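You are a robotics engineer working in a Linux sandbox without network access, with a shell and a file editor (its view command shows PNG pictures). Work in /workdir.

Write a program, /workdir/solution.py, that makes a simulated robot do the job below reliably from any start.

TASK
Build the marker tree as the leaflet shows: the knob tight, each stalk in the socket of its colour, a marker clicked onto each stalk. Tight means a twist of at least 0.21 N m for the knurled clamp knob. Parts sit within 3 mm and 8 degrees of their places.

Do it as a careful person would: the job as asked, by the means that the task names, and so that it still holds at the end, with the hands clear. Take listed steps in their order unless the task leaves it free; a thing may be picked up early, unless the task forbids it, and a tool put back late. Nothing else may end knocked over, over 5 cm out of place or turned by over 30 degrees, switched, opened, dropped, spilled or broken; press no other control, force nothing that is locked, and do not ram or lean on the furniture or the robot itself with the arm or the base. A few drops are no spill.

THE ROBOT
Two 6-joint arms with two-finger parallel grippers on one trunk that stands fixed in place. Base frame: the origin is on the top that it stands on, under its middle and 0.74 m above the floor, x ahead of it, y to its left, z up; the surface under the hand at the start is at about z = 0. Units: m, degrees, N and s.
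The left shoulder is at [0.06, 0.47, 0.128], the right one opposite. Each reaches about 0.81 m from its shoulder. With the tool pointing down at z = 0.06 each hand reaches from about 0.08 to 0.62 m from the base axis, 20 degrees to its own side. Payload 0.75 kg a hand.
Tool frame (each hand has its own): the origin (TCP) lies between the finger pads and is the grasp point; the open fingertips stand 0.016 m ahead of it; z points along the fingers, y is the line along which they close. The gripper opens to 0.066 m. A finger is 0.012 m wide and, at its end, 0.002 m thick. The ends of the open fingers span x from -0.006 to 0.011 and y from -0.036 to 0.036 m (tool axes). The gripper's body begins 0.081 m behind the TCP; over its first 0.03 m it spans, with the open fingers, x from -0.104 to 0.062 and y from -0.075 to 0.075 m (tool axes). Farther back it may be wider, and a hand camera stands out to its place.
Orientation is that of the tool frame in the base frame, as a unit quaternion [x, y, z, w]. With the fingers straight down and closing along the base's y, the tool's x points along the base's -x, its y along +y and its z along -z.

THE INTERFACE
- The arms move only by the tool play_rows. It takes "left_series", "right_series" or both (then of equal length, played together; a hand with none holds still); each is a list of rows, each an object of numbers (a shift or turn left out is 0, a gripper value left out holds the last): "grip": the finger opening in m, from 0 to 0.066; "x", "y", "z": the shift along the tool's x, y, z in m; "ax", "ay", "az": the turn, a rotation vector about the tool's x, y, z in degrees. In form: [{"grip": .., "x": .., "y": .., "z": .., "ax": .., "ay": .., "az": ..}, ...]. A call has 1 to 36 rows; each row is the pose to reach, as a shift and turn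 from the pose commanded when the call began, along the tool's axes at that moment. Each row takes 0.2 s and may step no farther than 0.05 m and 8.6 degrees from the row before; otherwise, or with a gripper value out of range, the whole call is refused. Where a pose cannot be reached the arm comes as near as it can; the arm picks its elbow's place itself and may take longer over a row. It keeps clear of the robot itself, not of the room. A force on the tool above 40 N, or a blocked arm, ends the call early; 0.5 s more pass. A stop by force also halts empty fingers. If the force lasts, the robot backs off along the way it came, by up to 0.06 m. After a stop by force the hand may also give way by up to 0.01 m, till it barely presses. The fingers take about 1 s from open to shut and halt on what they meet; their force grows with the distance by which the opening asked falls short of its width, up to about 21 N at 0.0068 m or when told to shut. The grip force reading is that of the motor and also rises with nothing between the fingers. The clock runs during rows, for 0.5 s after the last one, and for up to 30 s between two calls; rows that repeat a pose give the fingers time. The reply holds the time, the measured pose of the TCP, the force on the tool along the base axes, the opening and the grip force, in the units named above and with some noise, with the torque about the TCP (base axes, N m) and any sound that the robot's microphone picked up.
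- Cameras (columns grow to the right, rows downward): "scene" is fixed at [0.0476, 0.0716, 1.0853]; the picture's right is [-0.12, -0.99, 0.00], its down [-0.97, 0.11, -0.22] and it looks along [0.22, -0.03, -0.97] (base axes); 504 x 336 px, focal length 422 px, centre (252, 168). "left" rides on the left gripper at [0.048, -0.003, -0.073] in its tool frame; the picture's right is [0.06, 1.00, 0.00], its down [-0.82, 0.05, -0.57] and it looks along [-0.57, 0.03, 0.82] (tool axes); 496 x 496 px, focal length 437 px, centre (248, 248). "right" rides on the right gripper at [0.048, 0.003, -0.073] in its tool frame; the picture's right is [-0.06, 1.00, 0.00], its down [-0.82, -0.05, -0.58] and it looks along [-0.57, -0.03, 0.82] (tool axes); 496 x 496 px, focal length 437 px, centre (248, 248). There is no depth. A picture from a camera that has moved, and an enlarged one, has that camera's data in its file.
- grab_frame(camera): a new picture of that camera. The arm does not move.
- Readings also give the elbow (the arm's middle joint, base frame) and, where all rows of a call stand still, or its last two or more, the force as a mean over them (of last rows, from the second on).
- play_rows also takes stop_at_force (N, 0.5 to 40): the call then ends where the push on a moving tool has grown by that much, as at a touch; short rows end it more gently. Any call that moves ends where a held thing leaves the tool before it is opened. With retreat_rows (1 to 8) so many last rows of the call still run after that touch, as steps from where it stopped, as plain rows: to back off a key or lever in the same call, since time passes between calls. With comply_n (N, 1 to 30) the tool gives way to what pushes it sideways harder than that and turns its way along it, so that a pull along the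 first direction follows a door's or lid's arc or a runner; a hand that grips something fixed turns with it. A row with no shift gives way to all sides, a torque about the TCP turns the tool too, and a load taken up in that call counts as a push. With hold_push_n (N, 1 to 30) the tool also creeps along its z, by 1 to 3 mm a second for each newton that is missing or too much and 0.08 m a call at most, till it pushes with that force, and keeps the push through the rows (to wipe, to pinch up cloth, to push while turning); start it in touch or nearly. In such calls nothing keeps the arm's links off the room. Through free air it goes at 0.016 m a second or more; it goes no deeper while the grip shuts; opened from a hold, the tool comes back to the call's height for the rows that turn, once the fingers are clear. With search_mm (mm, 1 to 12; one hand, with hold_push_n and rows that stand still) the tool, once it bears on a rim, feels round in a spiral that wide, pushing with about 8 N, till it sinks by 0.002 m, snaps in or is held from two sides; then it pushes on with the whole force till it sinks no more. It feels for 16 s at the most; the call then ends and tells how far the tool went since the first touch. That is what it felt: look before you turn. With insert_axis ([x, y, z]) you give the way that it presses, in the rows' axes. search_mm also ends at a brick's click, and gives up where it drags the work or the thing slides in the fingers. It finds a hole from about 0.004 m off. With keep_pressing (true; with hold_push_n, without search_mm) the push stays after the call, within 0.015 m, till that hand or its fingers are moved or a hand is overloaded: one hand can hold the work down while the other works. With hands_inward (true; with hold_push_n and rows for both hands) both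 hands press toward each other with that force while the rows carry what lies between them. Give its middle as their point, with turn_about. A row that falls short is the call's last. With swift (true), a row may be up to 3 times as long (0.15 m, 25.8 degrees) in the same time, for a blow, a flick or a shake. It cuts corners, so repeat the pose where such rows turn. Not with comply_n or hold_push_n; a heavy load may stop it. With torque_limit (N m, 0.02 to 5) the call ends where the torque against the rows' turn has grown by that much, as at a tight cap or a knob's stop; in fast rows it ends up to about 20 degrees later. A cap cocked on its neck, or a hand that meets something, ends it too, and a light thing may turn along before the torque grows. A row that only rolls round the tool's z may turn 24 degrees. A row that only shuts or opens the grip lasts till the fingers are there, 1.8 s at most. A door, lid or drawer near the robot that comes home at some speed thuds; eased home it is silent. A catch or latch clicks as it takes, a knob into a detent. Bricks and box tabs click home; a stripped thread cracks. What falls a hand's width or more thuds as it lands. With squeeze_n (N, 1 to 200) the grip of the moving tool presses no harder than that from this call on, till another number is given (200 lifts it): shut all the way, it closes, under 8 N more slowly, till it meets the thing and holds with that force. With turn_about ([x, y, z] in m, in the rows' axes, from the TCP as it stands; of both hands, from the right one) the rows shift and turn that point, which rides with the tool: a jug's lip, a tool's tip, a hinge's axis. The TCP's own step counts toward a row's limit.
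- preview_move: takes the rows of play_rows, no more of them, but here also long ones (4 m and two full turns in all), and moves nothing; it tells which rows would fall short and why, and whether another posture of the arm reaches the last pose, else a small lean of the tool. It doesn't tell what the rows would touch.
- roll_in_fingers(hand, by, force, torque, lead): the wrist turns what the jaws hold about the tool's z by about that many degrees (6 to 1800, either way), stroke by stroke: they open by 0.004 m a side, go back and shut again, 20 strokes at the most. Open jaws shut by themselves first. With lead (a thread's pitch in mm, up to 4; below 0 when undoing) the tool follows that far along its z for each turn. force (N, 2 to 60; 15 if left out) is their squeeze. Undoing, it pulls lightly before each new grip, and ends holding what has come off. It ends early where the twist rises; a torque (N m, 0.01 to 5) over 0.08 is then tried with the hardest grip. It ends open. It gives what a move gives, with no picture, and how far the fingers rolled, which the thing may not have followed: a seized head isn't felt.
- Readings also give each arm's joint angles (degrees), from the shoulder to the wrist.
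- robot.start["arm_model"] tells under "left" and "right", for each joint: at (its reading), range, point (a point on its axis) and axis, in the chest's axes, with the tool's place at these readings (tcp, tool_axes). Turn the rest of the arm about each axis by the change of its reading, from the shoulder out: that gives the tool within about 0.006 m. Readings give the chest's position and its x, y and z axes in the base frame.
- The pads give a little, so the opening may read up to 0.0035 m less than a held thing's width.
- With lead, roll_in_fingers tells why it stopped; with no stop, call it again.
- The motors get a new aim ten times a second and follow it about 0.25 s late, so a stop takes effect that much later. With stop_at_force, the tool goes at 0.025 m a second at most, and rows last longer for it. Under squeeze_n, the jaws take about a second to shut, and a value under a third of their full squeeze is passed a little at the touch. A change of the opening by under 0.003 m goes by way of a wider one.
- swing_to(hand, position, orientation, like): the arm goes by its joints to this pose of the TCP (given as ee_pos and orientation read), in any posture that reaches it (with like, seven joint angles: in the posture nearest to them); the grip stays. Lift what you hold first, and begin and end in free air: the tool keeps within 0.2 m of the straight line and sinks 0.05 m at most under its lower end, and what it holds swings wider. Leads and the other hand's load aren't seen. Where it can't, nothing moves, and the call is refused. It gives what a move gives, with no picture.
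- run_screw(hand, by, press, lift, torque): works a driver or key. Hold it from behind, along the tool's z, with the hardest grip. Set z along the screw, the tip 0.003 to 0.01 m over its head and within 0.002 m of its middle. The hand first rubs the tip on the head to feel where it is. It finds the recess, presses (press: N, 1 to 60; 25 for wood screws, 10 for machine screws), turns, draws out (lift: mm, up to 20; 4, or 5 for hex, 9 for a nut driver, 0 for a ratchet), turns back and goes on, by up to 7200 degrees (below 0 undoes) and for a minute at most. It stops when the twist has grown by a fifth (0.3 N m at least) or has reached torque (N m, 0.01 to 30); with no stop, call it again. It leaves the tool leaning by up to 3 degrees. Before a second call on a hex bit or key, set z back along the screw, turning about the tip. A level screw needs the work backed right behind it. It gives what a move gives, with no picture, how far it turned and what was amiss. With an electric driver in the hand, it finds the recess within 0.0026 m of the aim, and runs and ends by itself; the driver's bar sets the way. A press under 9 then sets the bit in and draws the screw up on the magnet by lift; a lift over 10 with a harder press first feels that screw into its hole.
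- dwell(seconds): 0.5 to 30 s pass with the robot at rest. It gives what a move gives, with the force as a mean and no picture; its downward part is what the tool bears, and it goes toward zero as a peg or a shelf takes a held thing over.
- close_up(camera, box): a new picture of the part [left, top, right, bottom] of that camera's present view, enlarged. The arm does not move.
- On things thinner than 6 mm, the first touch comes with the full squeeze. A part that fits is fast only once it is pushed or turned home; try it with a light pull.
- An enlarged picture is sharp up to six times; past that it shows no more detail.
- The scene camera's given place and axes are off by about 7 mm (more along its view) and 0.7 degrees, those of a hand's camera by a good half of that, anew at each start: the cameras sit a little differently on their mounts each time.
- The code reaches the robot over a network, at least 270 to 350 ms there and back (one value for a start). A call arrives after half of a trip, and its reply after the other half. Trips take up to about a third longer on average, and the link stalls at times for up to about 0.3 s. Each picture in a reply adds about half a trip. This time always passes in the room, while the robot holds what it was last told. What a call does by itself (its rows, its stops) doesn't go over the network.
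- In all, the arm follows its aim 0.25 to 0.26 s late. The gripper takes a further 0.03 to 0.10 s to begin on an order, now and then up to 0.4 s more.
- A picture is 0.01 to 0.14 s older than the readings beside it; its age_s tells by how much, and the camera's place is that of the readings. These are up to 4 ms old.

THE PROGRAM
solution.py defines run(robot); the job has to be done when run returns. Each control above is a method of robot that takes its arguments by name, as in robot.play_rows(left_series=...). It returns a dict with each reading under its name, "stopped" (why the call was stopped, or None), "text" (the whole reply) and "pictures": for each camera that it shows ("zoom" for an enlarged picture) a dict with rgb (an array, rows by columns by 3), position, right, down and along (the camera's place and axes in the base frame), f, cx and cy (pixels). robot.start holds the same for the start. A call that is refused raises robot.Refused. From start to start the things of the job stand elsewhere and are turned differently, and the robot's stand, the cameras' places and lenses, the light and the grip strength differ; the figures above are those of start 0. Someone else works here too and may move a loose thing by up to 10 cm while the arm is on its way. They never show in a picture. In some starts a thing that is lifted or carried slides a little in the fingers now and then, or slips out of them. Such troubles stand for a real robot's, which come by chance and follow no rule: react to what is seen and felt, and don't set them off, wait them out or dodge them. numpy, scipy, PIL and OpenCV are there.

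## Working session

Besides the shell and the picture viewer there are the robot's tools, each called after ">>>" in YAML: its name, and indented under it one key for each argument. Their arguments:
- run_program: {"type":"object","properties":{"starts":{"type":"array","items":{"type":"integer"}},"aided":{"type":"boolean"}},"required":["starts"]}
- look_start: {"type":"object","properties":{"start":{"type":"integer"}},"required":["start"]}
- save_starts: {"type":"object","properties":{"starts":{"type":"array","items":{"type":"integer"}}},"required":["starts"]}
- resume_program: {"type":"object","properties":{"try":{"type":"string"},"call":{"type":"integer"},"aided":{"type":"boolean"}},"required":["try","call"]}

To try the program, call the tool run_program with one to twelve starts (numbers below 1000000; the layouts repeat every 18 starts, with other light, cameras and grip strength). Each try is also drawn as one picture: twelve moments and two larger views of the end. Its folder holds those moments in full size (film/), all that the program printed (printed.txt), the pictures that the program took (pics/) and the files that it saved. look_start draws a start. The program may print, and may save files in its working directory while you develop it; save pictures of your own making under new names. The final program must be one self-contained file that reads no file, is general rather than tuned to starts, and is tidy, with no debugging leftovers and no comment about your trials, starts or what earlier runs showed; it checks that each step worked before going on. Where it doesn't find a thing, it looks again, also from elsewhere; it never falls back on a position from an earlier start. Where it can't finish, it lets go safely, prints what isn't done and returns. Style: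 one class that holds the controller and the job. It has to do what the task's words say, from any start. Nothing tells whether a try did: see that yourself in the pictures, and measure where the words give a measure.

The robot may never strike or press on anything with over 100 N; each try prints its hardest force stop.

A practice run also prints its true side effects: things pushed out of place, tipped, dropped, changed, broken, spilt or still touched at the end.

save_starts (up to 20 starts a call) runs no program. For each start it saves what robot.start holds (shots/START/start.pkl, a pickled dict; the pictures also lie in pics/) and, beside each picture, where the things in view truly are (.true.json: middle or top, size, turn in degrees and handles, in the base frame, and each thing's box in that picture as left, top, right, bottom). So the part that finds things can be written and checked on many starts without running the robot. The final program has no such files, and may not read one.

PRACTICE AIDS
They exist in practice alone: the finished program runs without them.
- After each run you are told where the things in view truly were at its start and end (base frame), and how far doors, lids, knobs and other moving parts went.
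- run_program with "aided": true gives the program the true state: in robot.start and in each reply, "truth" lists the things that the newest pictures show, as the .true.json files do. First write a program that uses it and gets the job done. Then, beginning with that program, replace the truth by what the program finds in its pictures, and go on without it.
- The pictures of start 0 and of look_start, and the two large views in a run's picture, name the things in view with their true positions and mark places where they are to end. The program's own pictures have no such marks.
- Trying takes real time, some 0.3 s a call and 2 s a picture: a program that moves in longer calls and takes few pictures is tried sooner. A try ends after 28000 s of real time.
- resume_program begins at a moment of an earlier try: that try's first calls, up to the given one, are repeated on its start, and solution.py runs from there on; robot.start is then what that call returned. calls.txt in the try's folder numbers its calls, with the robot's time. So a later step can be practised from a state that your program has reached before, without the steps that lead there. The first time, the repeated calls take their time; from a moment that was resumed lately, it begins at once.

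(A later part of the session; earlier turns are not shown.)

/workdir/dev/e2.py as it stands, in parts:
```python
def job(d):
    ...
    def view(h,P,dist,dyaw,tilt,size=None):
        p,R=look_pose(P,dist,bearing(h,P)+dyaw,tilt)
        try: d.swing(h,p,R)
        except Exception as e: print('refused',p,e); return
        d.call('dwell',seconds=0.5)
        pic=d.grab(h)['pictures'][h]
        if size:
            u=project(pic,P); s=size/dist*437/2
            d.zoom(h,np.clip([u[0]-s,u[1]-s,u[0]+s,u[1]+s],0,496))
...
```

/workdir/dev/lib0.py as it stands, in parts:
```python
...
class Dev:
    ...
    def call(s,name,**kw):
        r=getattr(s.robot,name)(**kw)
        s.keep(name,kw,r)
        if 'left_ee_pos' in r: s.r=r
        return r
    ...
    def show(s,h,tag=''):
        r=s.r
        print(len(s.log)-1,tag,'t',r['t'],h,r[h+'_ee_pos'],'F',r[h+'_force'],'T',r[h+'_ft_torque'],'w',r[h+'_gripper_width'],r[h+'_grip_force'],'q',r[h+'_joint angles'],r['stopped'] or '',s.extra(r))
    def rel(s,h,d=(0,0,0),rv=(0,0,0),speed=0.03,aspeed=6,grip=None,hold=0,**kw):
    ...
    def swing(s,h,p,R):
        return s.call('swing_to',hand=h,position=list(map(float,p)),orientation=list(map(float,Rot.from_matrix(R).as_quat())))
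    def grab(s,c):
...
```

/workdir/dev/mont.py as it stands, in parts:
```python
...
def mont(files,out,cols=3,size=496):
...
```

>>> run_program:
  starts: [13]
  aided: true

```text
start 13: the program ran to its end; ended at 129 s after 99 calls; force stops 0; side effects: none; picture: runs/004_start13/film.png
truly, at the start (base frame, m): marker foot middle [0.199, 0.024, 0.038], turned 9.0 degrees; marker cross middle [0.248, 0.407, 0.011], turned -105.0 degrees; thick washer middle [0.329, 0.25, 0.005], turned 51.0 degrees; marker stalk middle [0.185, -0.224, 0.04], turned -91.0 degrees; marker stalk middle [0.185, -0.12, 0.07], turned -91.0 degrees; marker stalk middle [0.184, -0.276, 0.06], turned -91.0 degrees; marker stalk middle [0.185, -0.172, 0.05], turned -91.0 degrees; knurled clamp knob middle [0.309, 0.027, 0.008], turned 166.0 degrees; reflecting marker middle [0.302, -0.159, 0.016], turned -165.0 degrees; reflecting marker middle [0.4, -0.174, 0.016], turned 39.0 degrees; reflecting marker middle [0.22, -0.377, 0.016], turned -174.0 degrees; reflecting marker middle [0.353, -0.173, 0.016], turned -92.0 degrees; marker rack middle [0.152, -0.198, 0.01], turned -91.0 degrees; pencil middle [0.595, 0.525, 0.004], turned -78.0 degrees; tape measure middle [0.575, -0.425, 0.033], turned -70.0 degrees
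truly, at the end (base frame, m): marker foot middle [0.199, 0.024, 0.038], turned 9.0 degrees; marker cross middle [0.248, 0.407, 0.011], turned -105.0 degrees; thick washer middle [0.329, 0.25, 0.005], turned 51.0 degrees; marker stalk middle [0.185, -0.224, 0.04], turned -91.0 degrees; marker stalk middle [0.185, -0.12, 0.07], turned -91.0 degrees; marker stalk middle [0.184, -0.276, 0.06], turned -91.0 degrees; marker stalk middle [0.185, -0.172, 0.05], turned -91.0 degrees; knurled clamp knob middle [0.309, 0.027, 0.008], turned 166.0 degrees; reflecting marker middle [0.302, -0.159, 0.016], turned -165.0 degrees; reflecting marker middle [0.4, -0.174, 0.016], turned 39.0 degrees; reflecting marker middle [0.22, -0.377, 0.016], turned -174.0 degrees; reflecting marker middle [0.353, -0.173, 0.016], turned -92.0 degrees; marker rack middle [0.152, -0.198, 0.01], turned -91.0 degrees; pencil middle [0.595, 0.525, 0.004], turned -78.0 degrees
```

```bash
cd /workdir; python3 dev/mont.py 4 : 8 190;  ls runs/004*/pics/*zoom*png
```

```text
37
runs/004_start13/pics/037_zoom.png
runs/004_start13/pics/042_zoom.png
runs/004_start13/pics/047_zoom.png
runs/004_start13/pics/059_zoom.png
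runs/004_start13/pics/116_zoom.png
runs/004_start13/pics/119_zoom.png
```

View /workdir/v/m.png

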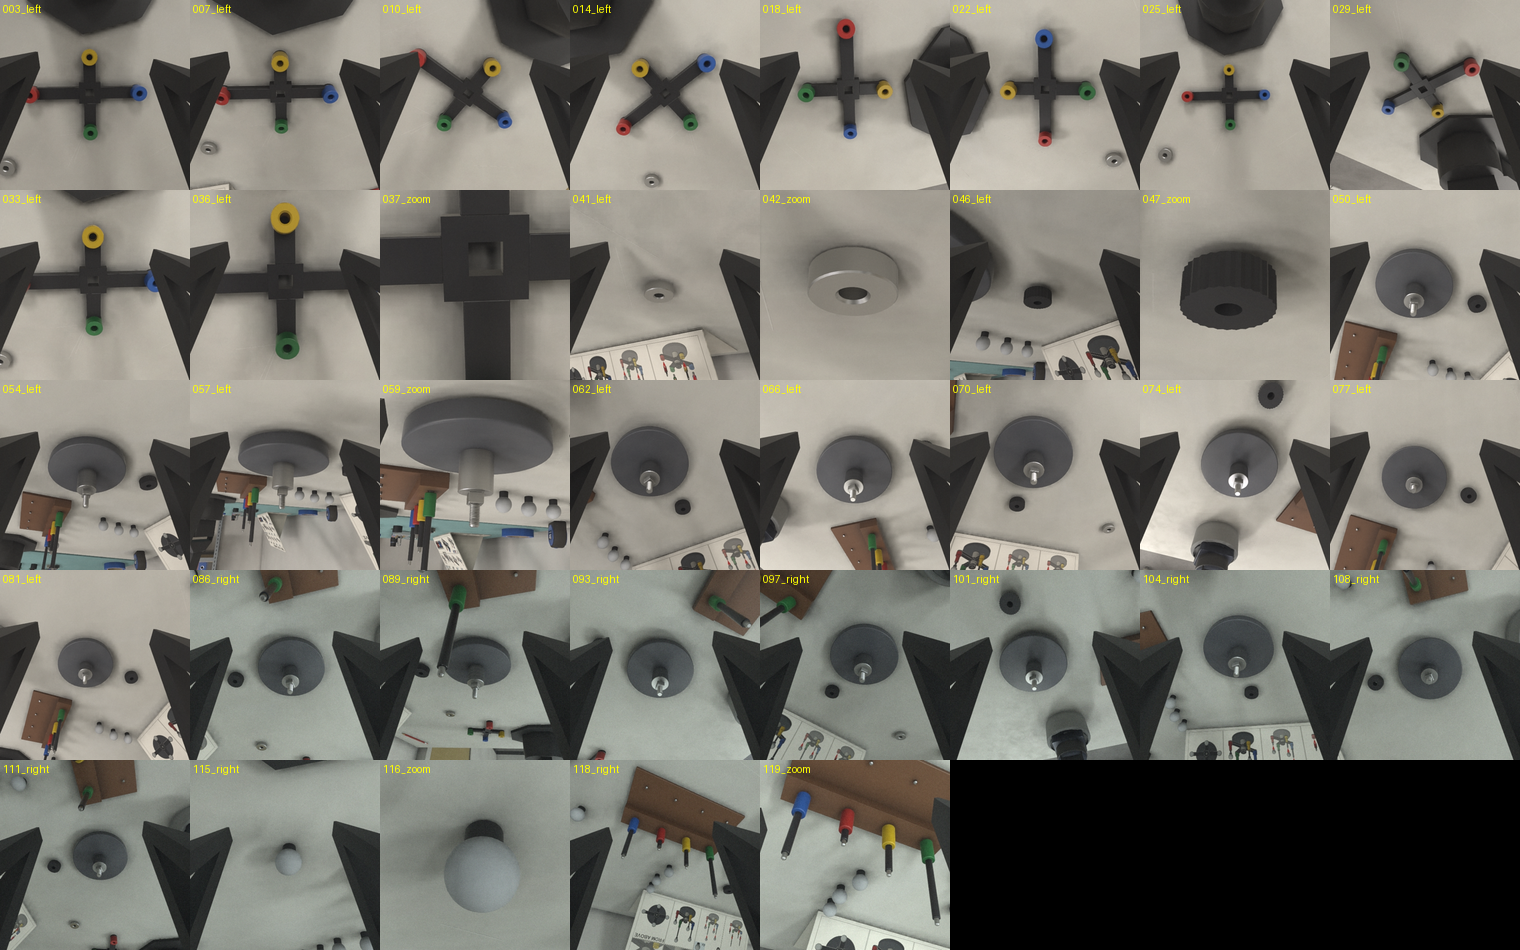

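```bash
cd /workdir; python3 dev/mont.py 4 37,42,47,59,116,119 3
```

```text
6
```

View /workdir/v/m.png

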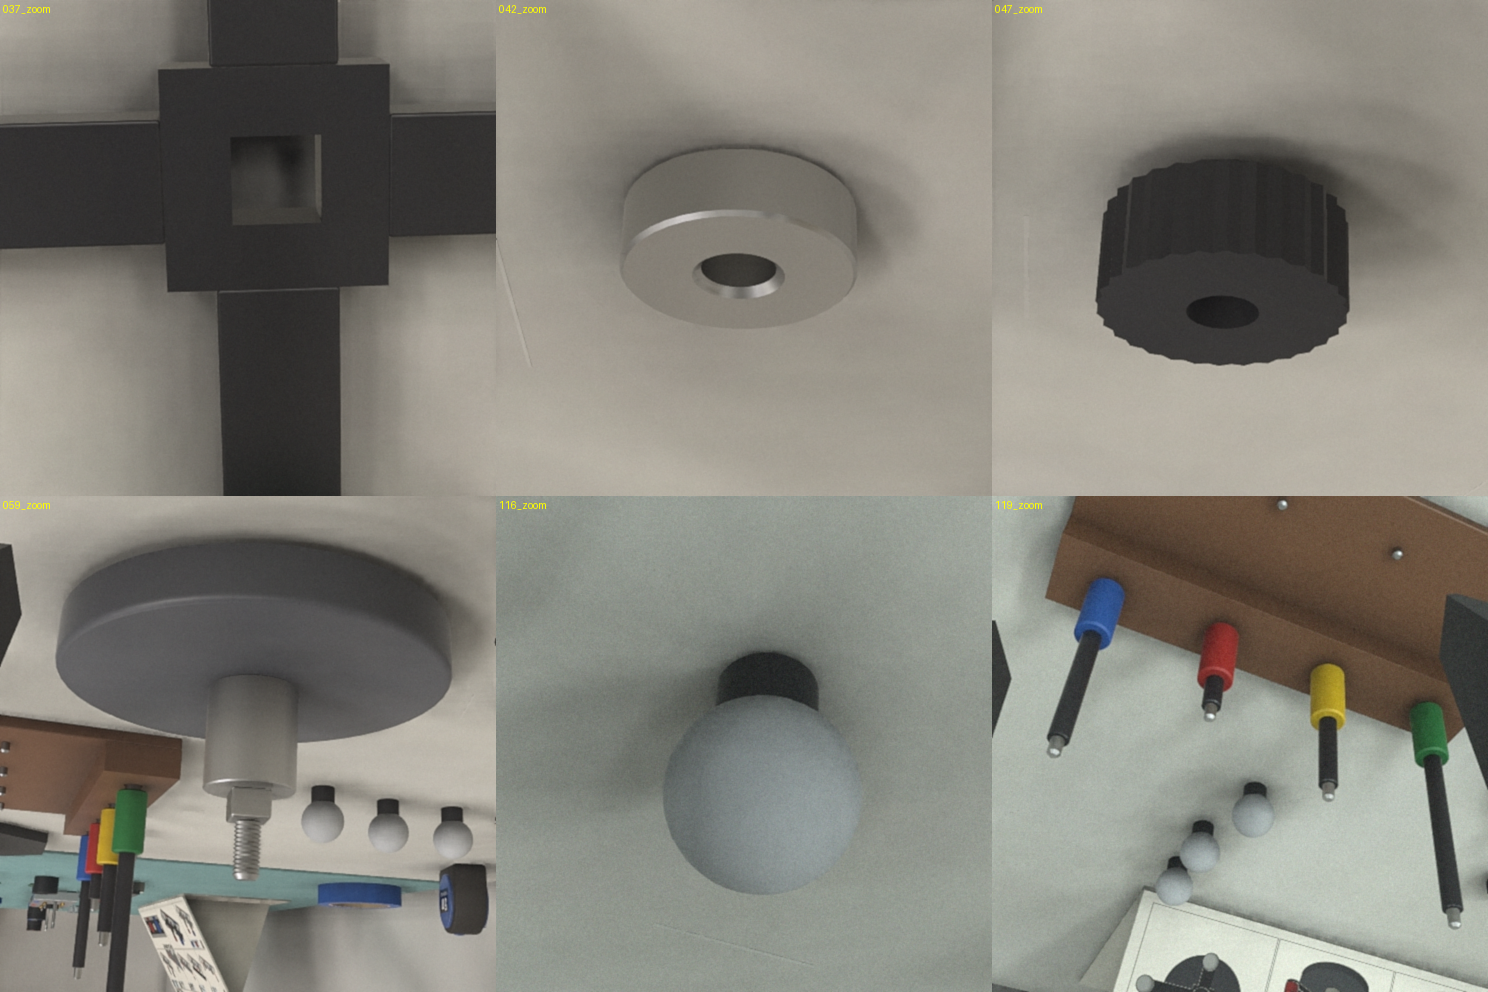

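```bash
cd /workdir; cat > dev/vis0.py <<'EOF'
import numpy as np, cv2, pickle, glob
from scipy.spatial.transform import Rotation as Rot
from scipy.ndimage import map_coordinates
from scipy.optimize import least_squares
np.set_printoptions(precision=4, suppress=True, linewidth=170)
def load(n):
    return pickle.load(open(glob.glob(f'/workdir/runs/{n:03d}_*')[0]+'/log.pkl','rb'))
def pose(p=(0,0,0),R=np.eye(3)):
    T=np.eye(4); T[:3,:3]=R; T[:3,3]=p; return T
def rz(a): return Rot.from_euler('z',a,degrees=True).as_matrix()
def xf(T,P): return np.asarray(P)@T[:3,:3].T+T[:3,3]
inv=np.linalg.inv
def nudge(T,x):
    return pose(T[:3,3]+x[:3],Rot.from_rotvec(x[3:6]).as_matrix()@T[:3,:3])
class View:
    def __init__(s,pic,r=None,cam=None):
        s.rgb=pic['rgb']; s.f=pic['f']; s.c=np.array([pic['cx'],pic['cy']]); s.r=r; s.cam=cam
        R=Rot.from_matrix(np.c_[pic['right'],pic['down'],pic['along']]).as_matrix()
        s.T0=pose(pic['position'],R); s.T=s.T0.copy()
        im=cv2.GaussianBlur(s.rgb.astype(np.float32),(0,0),0.8)
        g=np.sqrt(im+4)*12
        s.ch=np.dstack([g.mean(2),(g[...,0]-g[...,1])*.8,((g[...,0]+g[...,1])/2-g[...,2])*.8]).astype(np.float32)
        s.gx=cv2.Sobel(s.ch,cv2.CV_32F,1,0,ksize=3)/8; s.gy=cv2.Sobel(s.ch,cv2.CV_32F,0,1,ksize=3)/8
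        s.mask=np.ones(s.rgb.shape[:2],bool)
    def project(s,P):
        Q=xf(inv(s.T),P); return s.c+s.f*Q[...,:2]/Q[...,2:]
    def sample(s,im,u):
        sh=u.shape[:-1]; u=(u.reshape(-1,1,2)-0.5).astype(np.float32)
        return cv2.remap(im,u,None,cv2.INTER_LINEAR,borderMode=cv2.BORDER_REPLICATE).reshape(*sh,-1)
    def inside(s,u,m=2):
        h,w=s.mask.shape
        ok=(u[...,0]>m)&(u[...,0]<w-m)&(u[...,1]>m)&(u[...,1]<h-m)
        return ok&s.mask[np.clip(u[...,1].astype(int),0,h-1),np.clip(u[...,0].astype(int),0,w-1)]
def edges(prims,c,n=48):
    P=[];D=[];K=[]
    def add(p,d,k): P.append(p); D.append(np.broadcast_to(d,p.shape)); K.append(np.full(len(p),k))
    def circle(x,y,z,r,k,n):
        a=(np.arange(n)+.5)*2*np.pi/n
        add(np.c_[x+r*np.cos(a),y+r*np.sin(a),0*a+z],np.c_[-np.sin(a),np.cos(a),0*a],k)
    def line(a,b,k,m=8):
        a=np.array(a,float);b=np.array(b,float);t=(np.arange(m)[:,None]+.7)/(m+.4)
        add(a+(b-a)*t,(b-a)/np.linalg.norm(b-a),k)
    for k,p in enumerate(prims):
        if p[0]=='cyl':
            _,x,y,r,z0,z1=p[:6]
            circle(x,y,z0,r,k,n);circle(x,y,z1,r,k,n)
            b=np.arctan2(c[1]-y,c[0]-x); h=np.arccos(min(r/np.hypot(c[1]-y,c[0]-x),1))
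            for a in (b-h,b+h): line([x+r*np.cos(a),y+r*np.sin(a),z0],[x+r*np.cos(a),y+r*np.sin(a),z1],k)
        elif p[0]=='ring': circle(p[1],p[2],p[4],p[3],k,n//2)
        elif p[0] in('box','square'):
            _,x0,x1,y0,y1,z0,z1=p[:7]
            q=[(x0,y0),(x1,y0),(x1,y1),(x0,y1)]
            for i in range(4):
                line([*q[i],z1],[*q[i-1],z1],k)
                if p[0]=='box': line([*q[i],z0],[*q[i-1],z0],k); line([*q[i],z0],[*q[i],z1],k,3)
        elif p[0]=='ball':
            m=np.array([0,0,p[1]]);r=p[2];d=c-m;L=np.linalg.norm(d);d/=L
            e=np.cross(d,[.3,.5,.8]);e/=np.linalg.norm(e);g=np.cross(d,e);a=np.arange(n)[:,None]*2*np.pi/n
            add(m+d*r*r/L+r*np.sqrt(1-r*r/L/L)*(e*np.cos(a)+g*np.sin(a)),g*np.cos(a)-e*np.sin(a),k)
    return np.vstack(P),np.vstack(D),np.concatenate(K)
def hidden(prims,P,c,e=0.00012):
    d=c-P; d=np.where(abs(d)<1e-9,1e-9,d); out=np.zeros(len(P),bool)
    def slab(i,a,b):
        t0=(a-P[:,i])/d[:,i];t1=(b-P[:,i])/d[:,i];return np.minimum(t0,t1),np.maximum(t0,t1)
    def quad(o,d,r):
        A=(d*d).sum(1);B=(o*d).sum(1);C=(o*o).sum(1)-r*r;q=B*B-A*C;s=np.sqrt(np.maximum(q,0))
        return (-B-s)/A,(-B+s)/A
    for p in prims:
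        if p[0]=='cyl': sp=[quad(P[:,:2]-p[1:3],d[:,:2],p[3]-e),slab(2,p[4]-e,p[5]-e)]
        elif p[0]=='box': sp=[slab(0,p[1]+e,p[2]-e),slab(1,p[3]+e,p[4]-e),slab(2,p[5]-e,p[6]-e)]
        elif p[0]=='ball': sp=[quad(P-[0,0,p[1]],d,p[2]-e)]
        else: continue
        out|=np.maximum(np.max([a for a,b in sp],0),0)+1e-7<np.minimum(np.min([b for a,b in sp],0),1)
    return out
def outline(v,prims,T):
    c=xf(inv(T),v.T[:3,3]); P,D,K=edges(prims,c); ok=~hidden(prims,P,c)
    u=v.project(xf(T,P)); t=v.project(xf(T,P+D*1e-4))-u; t/=np.linalg.norm(t,axis=1)[:,None]+1e-12
    return P,u,np.c_[t[:,1],-t[:,0]],K,ok
def match(v,u,n,rng):
    s=np.arange(-rng,rng+.01,.5); q=u[:,None]+n[:,None]*s[None,:,None]
    gx=v.sample(v.gx,q);gy=v.sample(v.gy,q)
    gn=np.linalg.norm(gx*n[:,None,:1]+gy*n[:,None,1:],axis=2); gt=np.linalg.norm(gx*n[:,None,1:]-gy*n[:,None,:1],axis=2)
    pk=np.zeros_like(gn,bool); pk[:,1:-1]=(gn[:,1:-1]>=gn[:,:-2])&(gn[:,1:-1]>gn[:,2:]); pk&=(gt<0.5*gn)&(gn>1.0)&v.inside(q)
    sc=pk*np.sqrt(gn)*np.exp(-.5*(s/rng)**2*2)
    i=np.clip(sc.argmax(1),1,len(s)-2);j=np.arange(len(u));a,b,c=gn[j,i-1],gn[j,i],gn[j,i+1]
    off=s[i]+.25*(a-c)/np.minimum(a-2*b+c,-1e-6)
    return u+n*off[:,None],sc.max(1)>0,b
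def shift_search(v,prims,T,rad):
    P,u,n,K,ok=outline(v,prims,T);u=u[ok];n=n[ok]
    xx=(v.gx**2).sum(2);yy=(v.gy**2).sum(2);xy=(v.gx*v.gy).sum(2);m=xx+yy+9
    A=cv2.GaussianBlur(np.dstack([(xx-yy)/m,2*xy/m])*v.mask[...,None].astype(np.float32),(0,0),2)
    best=(-1,0)
    g=np.stack(np.meshgrid(*[np.arange(-rad,rad+1,2.)]*2),-1).reshape(-1,2);S=np.zeros(len(g))
    for ui,ni in zip(u,n):
        q=ui+g;a=v.sample(A,q)*v.inside(q)[:,None];S+=a[:,0]*(ni[0]**2-ni[1]**2)+a[:,1]*2*ni[0]*ni[1]
    return g[S.argmax()],S.max()/len(u)
def draw(v,items,k=1):
    im=cv2.resize(v.rgb,None,fx=k,fy=k,interpolation=cv2.INTER_CUBIC).copy()
    for prims,T in items:
        P,u,n,K,ok=outline(v,prims,T)
        for a in u[ok&v.inside(u)]: cv2.circle(im,(int((a[0]*k-.5)*16),int((a[1]*k-.5)*16)),10,(255,0,255),-1,cv2.LINE_AA,4)
    return im
def views(log):
    r=log[0][2];out=[]
    for name,kw,x in log[1:]:
        if 'left_ee_pos' in x: r=x
        for c,pic in x.get('pictures',{}).items():
            out.append(View(pic,r,kw.get('camera',c))); out[-1].zoom=c=='zoom'
    return out
G=dict(disc_h=14,post_r=14,post_h=44,sq=6,sq_h=54,stud_r=4,hub=16,hub_h=10,arm=9,arm_h=10,sock_r=11,hole_r=4.2,Lr=82,Lb=75,Lg=61,Ly=51,sqh=6.3,
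  w_r=13.75,w_h=9,w_hole=4.5,k_r=14.8,k_h=16,k_hole=4,neck_r=6.5,ball_r=12.5,ball_z=20.5,
  sl_r=7.5,sl_0=20,sl_1=48,rod_r=4,tip_r=2.5,tip_l=7)
def models(G):
    g={k:v/1000 for k,v in G.items()}; M={}
    M['foot']=[('cyl',0,0,.06,0,g['disc_h']),('cyl',0,0,g['post_r'],g['disc_h'],g['post_h']),('box',-g['sq'],g['sq'],-g['sq'],g['sq'],g['post_h'],g['sq_h']),('cyl',0,0,g['stud_r'],g['sq_h'],.075)]
    h=g['hub'];a=g['arm']
    M['cross']=[('box',-h,h,-h,h,0,g['hub_h']),('square',-g['sqh'],g['sqh'],-g['sqh'],g['sqh'],0,g['hub_h']),('box',-g['Lb'],g['Lr'],-a,a,0,g['arm_h']),('box',-a,a,-g['Ly'],g['Lg'],0,g['arm_h'])]
    for x,y in ((g['Lr'],0),(-g['Lb'],0),(0,g['Lg']),(0,-g['Ly'])):
        M['cross']+=[('cyl',x,y,g['sock_r'],0,.022),('ring',x,y,g['hole_r'],.0212)]
    M['washer']=[('cyl',0,0,g['w_r'],0,g['w_h']),('ring',0,0,g['w_hole'],g['w_h']-.001)]
    M['knob']=[('cyl',0,0,g['k_r'],0,g['k_h']),('ring',0,0,g['k_hole'],g['k_h'])]
    M['marker']=[('cyl',0,0,g['neck_r'],0,.012),('ball',g['ball_z'],g['ball_r'])]
    for n,top in (('red',.0745),('yellow',.0945),('blue',.1145),('green',.1345)):
        M[n]=[('cyl',0,0,g['sl_r'],g['sl_0'],g['sl_1']),('cyl',0,0,g['rod_r'],g['sl_1'],top-g['tip_l']),('cyl',0,0,g['tip_r'],top-g['tip_l'],top-.001)]
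    return M
EOF
cat > dev/geo1.py <<'EOF'
from vis0 import *
from mont import mont
log=load(4);V=views(log);M=models(G)
tr=log[0][2]['truth']
names={'marker foot':'foot','marker cross':'cross','thick washer':'washer','knurled clamp knob':'knob','reflecting marker':'marker'}
O=[]
for t in tr:
    if t['name'] in names:
        T=pose([*t['centre'][:2],0],rz(t['yaw']))
        if t['name']=='marker cross': T=T@pose([-.0035,-.005,0])
        O.append([names[t['name']],T])
    if t['name']=='marker stalk': O.append([{68:'red',89:'yellow',109:'blue',128:'green'}[round(t['size'][2]*1000)],pose([*t['centre'][:2],0])])
ims=[]
for i,v in enumerate(V):
    if v.zoom: v.T=V[i-1].T.copy(); continue
    if i<11: k=1
    elif i==11:k=2
    elif i==13:k=7
    elif i==33:k=10
    elif i==35:k=4
    else:k=0
    name,T=O[k]
    s,sc=shift_search(v,M[name],T,60)
    v.T=v.T@pose(R=Rot.from_rotvec([s[1]/v.f,-s[0]/v.f,0]).as_matrix())
    print(i,name,s,round(sc,2),end='; ')
pickle.dump(([v.T for v in V],O),open('/workdir/dev/g1.pkl','wb'))
mont([draw(V[i],[(M[n],T) for n,T in O if xf(inv(V[i].T),T[:3,3])[2]>0.03]) for i in (0,4,12,18,25,36)],'/workdir/v/m.png')
EOF
cd dev; python3 geo1.py
```

```text
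0 cross [-4. -2.] 0.28; 1 cross [-4.  0.] 0.31; 2 cross [ -8. -10.] 0.33; 3 cross [2. 0.] 0.37; 4 cross [ -2. -14.] 0.32; 5 cross [ 6. -6.] 0.36; 6 cross [-6.  4.] 0.42; 7 cross [  6. -16.] 0.37; 8 cross [-2. -6.] 0.27; 9 cross [  2. -14.] 0.2; 11 washer [-2. -4.] 0.18; 13 knob [-6.  2.] 0.42; 15 foot [-16.   6.] 0.28; 16 foot [-12.   8.] 0.23; 17 foot [ 0. 16.] 0.21; 19 foot [-18.  -8.] 0.27; 20 foot [-4. 12.] 0.3; 21 foot [ -6. -20.] 0.25; 22 foot [10.  8.] 0.33; 23 foot [-16.   4.] 0.27; 24 foot [-14.   8.] 0.26; 25 foot [ 0. 20.] 0.24; 26 foot [-10.  26.] 0.17; 27 foot [-16.  28.] 0.3; 28 foot [6. 0.] 0.25; 29 foot [-32.  22.] 0.26; 30 foot [ -8. -16.] 0.23; 31 foot [ 2. 16.] 0.25; 32 foot [ 2. 18.] 0.24; 33 marker [ 8. 12.] 0.29; 35 green [-4. -6.] 0.17; 
```

View /workdir/v/m.png

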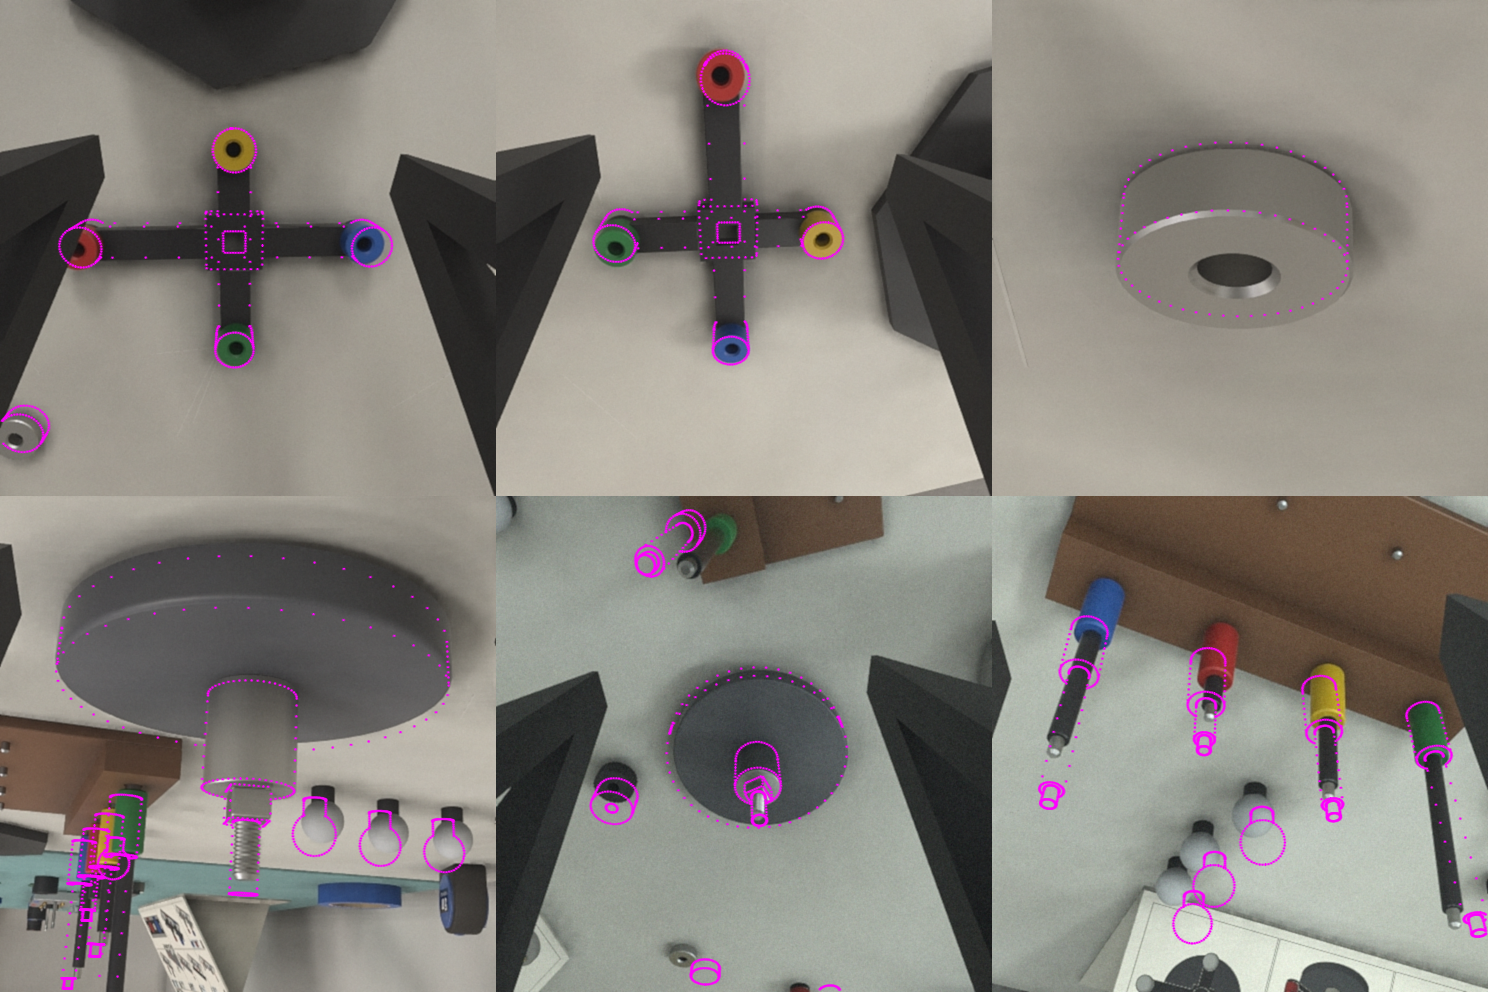

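```bash
cd /workdir; cat > dev/geo2.py <<'EOF'
from vis0 import *
from mont import mont
log=load(4);V=views(log)
Ts,O=pickle.load(open('g1.pkl','rb'))
for v,T in zip(V,Ts): v.T=T
def fmask(v,base):
    g=base.rgb.mean(2); d=(cv2.blur(g,(3,3))<75).astype(np.uint8)
    m=np.zeros((496,496),np.uint8)
    if v.cam=='left':
        cv2.fillPoly(m,[np.array([[0,147],[101,130],[109,178],[0,440]]),np.array([[496,176],[399,149],[385,194],[490,496],[496,496]])],1)
    else:
        cv2.fillPoly(m,[np.array([[0,196],[103,170],[116,210],[20,496],[0,496]]),np.array([[496,172],[378,154],[366,200],[496,496]])],1)
    k=v.f/base.f
    A=np.array([[k,0,v.c[0]-k*base.c[0]],[0,k,v.c[1]-k*base.c[1]]])
    v.mask=cv2.warpAffine(m,A,(496,496))==0
own=[]
for i,v in enumerate(V):
    own.append(i-1 if v.zoom else i); fmask(v,V[own[-1]])
main=lambda i: [1] if i<11 else [2] if i<13 else [7] if i<15 else [10] if i in(33,34) else [3,4,5,6] if i>34 else [0]
def seen(v,T):
    q=xf(inv(v.T),T[:3,3]); return q[2]>0.04 and q[2]<.5 and v.inside(v.project(T[:3,3]+[0,0,.01]),-30)
def collect(v,M,ks,rng):
    out=[]
    for k in ks:
        n,T=O[k]
        if not seen(v,T): continue
        P,u,nn,K,ok=outline(v,M[n],T); ok&=v.inside(u)
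        if ok.sum()<5: continue
        q,f,w=match(v,u[ok],nn[ok],rng); idx=np.flatnonzero(ok)[f]
        out.append((k,idx,P[idx],q[f],nn[idx],np.minimum(w[f],8)/8))
    return out
def icp(v,M,ks,rngs):
    for rng in rngs:
        C=collect(v,M,ks,rng)
        P=np.vstack([xf(O[c[0]][1],c[2]) for c in C]);q=np.vstack([c[3] for c in C]);n=np.vstack([c[4] for c in C]);w=np.concatenate([c[5] for c in C])
        T=v.T
        def res(x):
            v.T=nudge(T,x); d=np.r_[(v.T[:3,3]-v.T0[:3,3])/.01,Rot.from_matrix(v.T[:3,:3]@v.T0[:3,:3].T).as_rotvec()/.08]
            return np.r_[((v.project(P)-q)*n).sum(1)*np.sqrt(w),d]
        s=least_squares(res,np.zeros(6),loss='soft_l1',f_scale=rng/6,x_scale=.01); res(s.x)
    return np.median(abs(s.fun))
M=models(G)
for i,v in enumerate(V):
    if v.zoom: v.T=V[i-1].T; continue
    if i==35:
        best=[]
        T=v.T0
        prims=[(p[0],p[1]+O[k][1][0,3],p[2]+O[k][1][1,3],*p[3:]) for k in (3,4,5,6) for p in M[O[k][0]]]
        for a in range(-6,7,2):
            v.T=T@pose(R=rz(a)); s,sc=shift_search(v,prims,np.eye(4),50); best.append((sc,a,v.T@pose(R=Rot.from_rotvec([s[1]/v.f,-s[0]/v.f,0]).as_matrix())))
        v.T=max(best,key=lambda b:b[0])[2]
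    icp(v,M,main(i),[10,8,6,4,3])
    icp(v,M,range(len(O)),[14,12,10,8,6,4,3])
keys=list(G); g0=np.array([G[k] for k in keys],float); g=g0.copy()
O0=[T.copy() for n,T in O]
NV=len(V);N=6*NV+3*len(O)+len(keys)
for it,rng in enumerate([5,4,4,3,3,3,2,2,2,2]):
    H=np.zeros((N,N));b=np.zeros(N);M=models(dict(zip(keys,g)))
    Ms=[models(dict(zip(keys,g+0.01*np.eye(len(g))[j]))) for j in range(len(g))]
    allr=[]
    for i,v in enumerate(V):
        v.T=V[own[i]].T;T=v.T;r_=rng*(2 if v.zoom else 1)
        for k,idx,P,q,n,w in collect(v,M,range(len(O)),r_):
            if len(idx)<3: continue
            nm,To=O[k]; f=lambda P,To:((v.project(xf(To,P))-q)*n).sum(1)
            r=f(P,To);J=np.zeros((len(r),N))
            for j in range(6):
                v.T=nudge(T,np.eye(6)[j]*1e-5);J[:,6*own[i]+j]=(f(P,To)-r)/1e-5
            v.T=T
            for j,jj in enumerate((0,1,5)): J[:,6*NV+3*k+j]=(f(P,nudge(To,np.eye(6)[jj]*1e-5))-r)/1e-5
            c=xf(inv(To),T[:3,3])
            for j in range(len(g)):
                if Ms[j][nm]!=M[nm]: J[:,6*NV+3*len(O)+j]=(f(edges(Ms[j][nm],c)[0][idx],To)-r)/.01
            W=w/(1+(r/(r_/5))**2);H+=J.T@(J*W[:,None]);b+=J.T@(W*r);allr+=list(r)
    for i,v in enumerate(V):
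        s=slice(6*i,6*i+6);W=np.r_[[1/.01**2]*3,[1/.08**2]*3];H[s,s]+=np.diag(W)
        b[s]+=W*np.r_[v.T[:3,3]-v.T0[:3,3],Rot.from_matrix(v.T[:3,:3]@v.T0[:3,:3].T).as_rotvec()]
    for k in range(len(O)):
        s=slice(6*NV+3*k,6*NV+3*k+3);W=np.array([1/.0003**2]*2+[1/.01**2])*(0.01 if k==1 else 1);H[s,s]+=np.diag(W)
        b[s]+=W*np.r_[O[k][1][:2,3]-O0[k][:2,3],Rot.from_matrix(O[k][1][:3,:3]@O0[k][:3,:3].T).as_rotvec()[2]]
    s=slice(N-len(g),N);H[s,s]+=np.eye(len(g))/4;b[s]+=(g-g0)/4
    x=-np.linalg.solve(H,b)
    for i,v in enumerate(V):
        if not v.zoom: v.T=nudge(v.T,x[6*i:6*i+6])
        else: v.T=V[i-1].T
    for k in range(len(O)): a=x[6*NV+3*k:][:3];O[k][1]=nudge(O[k][1],np.array([a[0],a[1],0,0,0,a[2]]))
    g+=x[s]
print(np.median(np.abs(allr)),{k:round(float(a),2) for k,a in zip(keys,g)})
C=inv(H)
for i,v in enumerate(V):
    if not v.zoom: print(i,v.cam,((v.T[:3,3]-v.T0[:3,3])*1000).round(1),np.degrees(Rot.from_matrix(v.T[:3,:3]@v.T0[:3,:3].T).as_rotvec()).round(2),v.r[v.cam+'_joint angles'],round(np.degrees(np.sqrt(np.diag(C)[6*i+3:6*i+6].sum())),2))
pickle.dump(([v.T for v in V],O,dict(zip(keys,g)),C),open('g2.pkl','wb'))
M=models(dict(zip(keys,g)))
mont([draw(V[i],[(M[n],T) for n,T in O if xf(inv(V[i].T),T[:3,3])[2]>0.03]) for i in (9,10,12,18,34,36)],'/workdir/v/m.png')
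EOF
cd dev; sed -i "s/('ring',x,y,g\['hole_r'\],.0212)/('ring',x,y,g['hole_r'],.022)/; s/g\['w_h'\]-.001)/g['w_h'])/" vis0.py; time python3 geo2.py
```

```text
0.36535707879517687 {'disc_h': 13.93, 'post_r': 14.19, 'post_h': 46.14, 'sq': 5.7, 'sq_h': 54.01, 'stud_r': 3.35, 'hub': 16.3, 'hub_h': 10.16, 'arm': 8.92, 'arm_h': 10.25, 'sock_r': 11.03, 'hole_r': 4.05, 'Lr': 86.52, 'Lb': 73.28, 'Lg': 60.94, 'Ly': 52.83, 'sqh': 6.48, 'w_r': 14.21, 'w_h': 7.94, 'w_hole': 4.28, 'k_r': 14.59, 'k_h': 13.57, 'k_hole': 4.12, 'neck_r': 6.76, 'ball_r': 12.37, 'ball_z': 19.38, 'sl_r': 7.24, 'sl_0': 21.05, 'sl_1': 49.9, 'rod_r': 3.57, 'tip_r': 2.36, 'tip_l': 4.71}
0 left [ 3.6 -0.9  9.8] [1.82 1.65 0.37] [18.4, -23.5, 0.0, 128.0, -0.1, 96.4, 0.3] 0.59
1 left [ 0.5 -0.7 10.6] [1.83 1.74 0.62] [18.5, -50.8, 0.0, 144.9, -0.1, 86.4, 0.2] 0.53
2 left [3.1 0.5 8.5] [1.84 1.66 0.23] [25.7, -34.9, 0.0, 136.1, 7.4, 86.4, 46.2] 0.58
3 left [-0.1 -1.7 10.2] [1.68 1.62 0.7 ] [11.0, -34.7, 0.0, 135.9, -7.1, 86.5, -46.6] 0.54
4 left [1.2 2.8 5.6] [1.54 1.23 0.09] [28.4, -28.5, 0.0, 132.1, 10.1, 75.8, 97.2] 0.55
5 left [-2.7 -0.6  8.7] [1.52 1.36 0.79] [8.8, -28.4, 0.0, 132.0, -10.1, 75.8, -97.6] 0.54
6 left [ 5.8 -2.  12. ] [1.87 1.74 0.61] [18.2, -16.0, 0.0, 104.5, -0.1, 122.1, -0.7] 0.68
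7 left [1.2 3.6 6. ] [1.48 1.11 0.43] [28.9, -9.5, 0.0, 112.7, 0.0, 77.2, 160.1] 0.56
8 left [ 2.5 -0.9  8.5] [1.8  1.58 0.27] [19.0, -29.0, 0.0, 141.0, 0.0, 78.6, 0.6] 0.58
9 left [ 4.2 -0.5  6.9] [1.51 1.63 0.04] [18.7, -10.4, 0.0, 136.9, 0.0, 74.1, 0.3] 0.6
11 left [ 1.4 -1.5  0.7] [ 0.89 -0.05 -0.18] [39.1, -12.6, 0.0, 148.7, -0.4, 20.3, 0.2] 3.09
13 left [ 7.9 -4.  -2.8] [ 1.03  0.29 -0.88] [60.5, 9.0, 0.0, 119.5, -0.1, 27.9, -0.1] 0.16
15 left [ 5.4 -0.4  1.4] [ 1.58 -0.63 -0.3 ] [72.5, 4.8, 0.0, 98.0, -0.1, 79.5, -0.2] 0.1
16 left [-5.4 -6.8  6.1] [ 2.94 -0.38  2.76] [72.8, -12.3, 0.0, 126.3, -0.1, 47.7, 0.4] 0.16
17 left [ 31.9  -8.6 -16.5] [-3.18  5.88 -7.32] [72.7, -11.8, 0.0, 146.5, 2.1, 6.0, -2.1] 0.08
19 left [6.9 0.2 0.9] [ 1.67 -0.87 -0.22] [81.1, 8.8, 0.0, 91.3, 0.1, 81.0, 48.3] 0.13
20 left [4.  0.2 0.9] [ 1.35 -0.36 -0.45] [64.1, 8.8, 0.0, 91.3, 0.1, 81.1, -48.4] 0.16
21 left [ 7.5  0.5 -0.9] [ 2.04 -0.89 -0.05] [83.9, 24.5, 0.0, 68.3, 0.1, 88.5, 100.9] 0.14
22 left [-0.   0.1  3.6] [ 1.92 -0.58  0.06] [61.6, 24.7, 0.0, 68.0, -0.1, 88.6, -101.0] 0.22
23 left [ 6.1 -1.3  2.9] [ 1.74 -0.52 -0.1 ] [72.5, 19.2, 0.0, 66.6, 0.0, 111.5, -0.3] 0.15
24 left [ 5.4 -1.3  3.2] [ 1.96 -0.58  0.  ] [72.8, -6.9, 0.0, 94.7, 0.0, 93.9, 0.0] 0.14
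25 right [ 3.  -8.1  7.4] [-2.85 -2.38  5.87] [74.1, 8.7, 0.0, 86.8, 0.1, 86.2, 0.3] 0.08
26 right [  3.4 -12.8   0.4] [-3.08 -4.14  6.1 ] [74.4, -9.5, 0.0, 120.0, 0.0, 50.9, 0.1] 0.11
27 right [  1.2 -11.3   5.4] [-2.25 -1.53  2.95] [65.0, 15.2, 0.0, 77.9, -0.1, 88.3, -49.3] 0.22
28 right [-3.6 -7.5  2.3] [-2.67 -3.11  5.76] [83.7, 15.4, 0.0, 77.4, 0.0, 88.4, 49.0] 0.14
29 right [11.3  1.4  3.9] [-2.79 -0.73  5.23] [62.2, 39.0, 0.0, 39.4, -0.1, 103.2, -102.0] 0.26
30 right [-7.7  1.4 -1. ] [-3.13 -2.82  5.14] [86.4, 39.7, 0.0, 38.7, 0.1, 103.2, 101.8] 0.14
31 right [-0.6 -3.5  9.1] [-2.47 -1.32  4.96] [74.6, 31.2, 0.0, 47.4, -0.1, 118.4, 0.3] 0.16
32 right [ 1.1 -7.9  7.1] [-2.86 -2.7   5.47] [74.5, 1.9, 0.0, 84.8, 0.0, 94.8, 0.2] 0.12
33 right [-7.8  0.   5.8] [-3.71 -0.75  0.65] [30.5, -43.9, 0.0, 159.7, 0.0, 54.6, 0.0] 0.31
35 right [-3.2 -5.2 -2.1] [-2.86 -4.56  5.42] [103.4, -27.8, 0.0, 121.9, -9.8, 85.9, 83.6] 0.07
real	0m17.682s
user	0m25.860s
sys	0m0.526s
```

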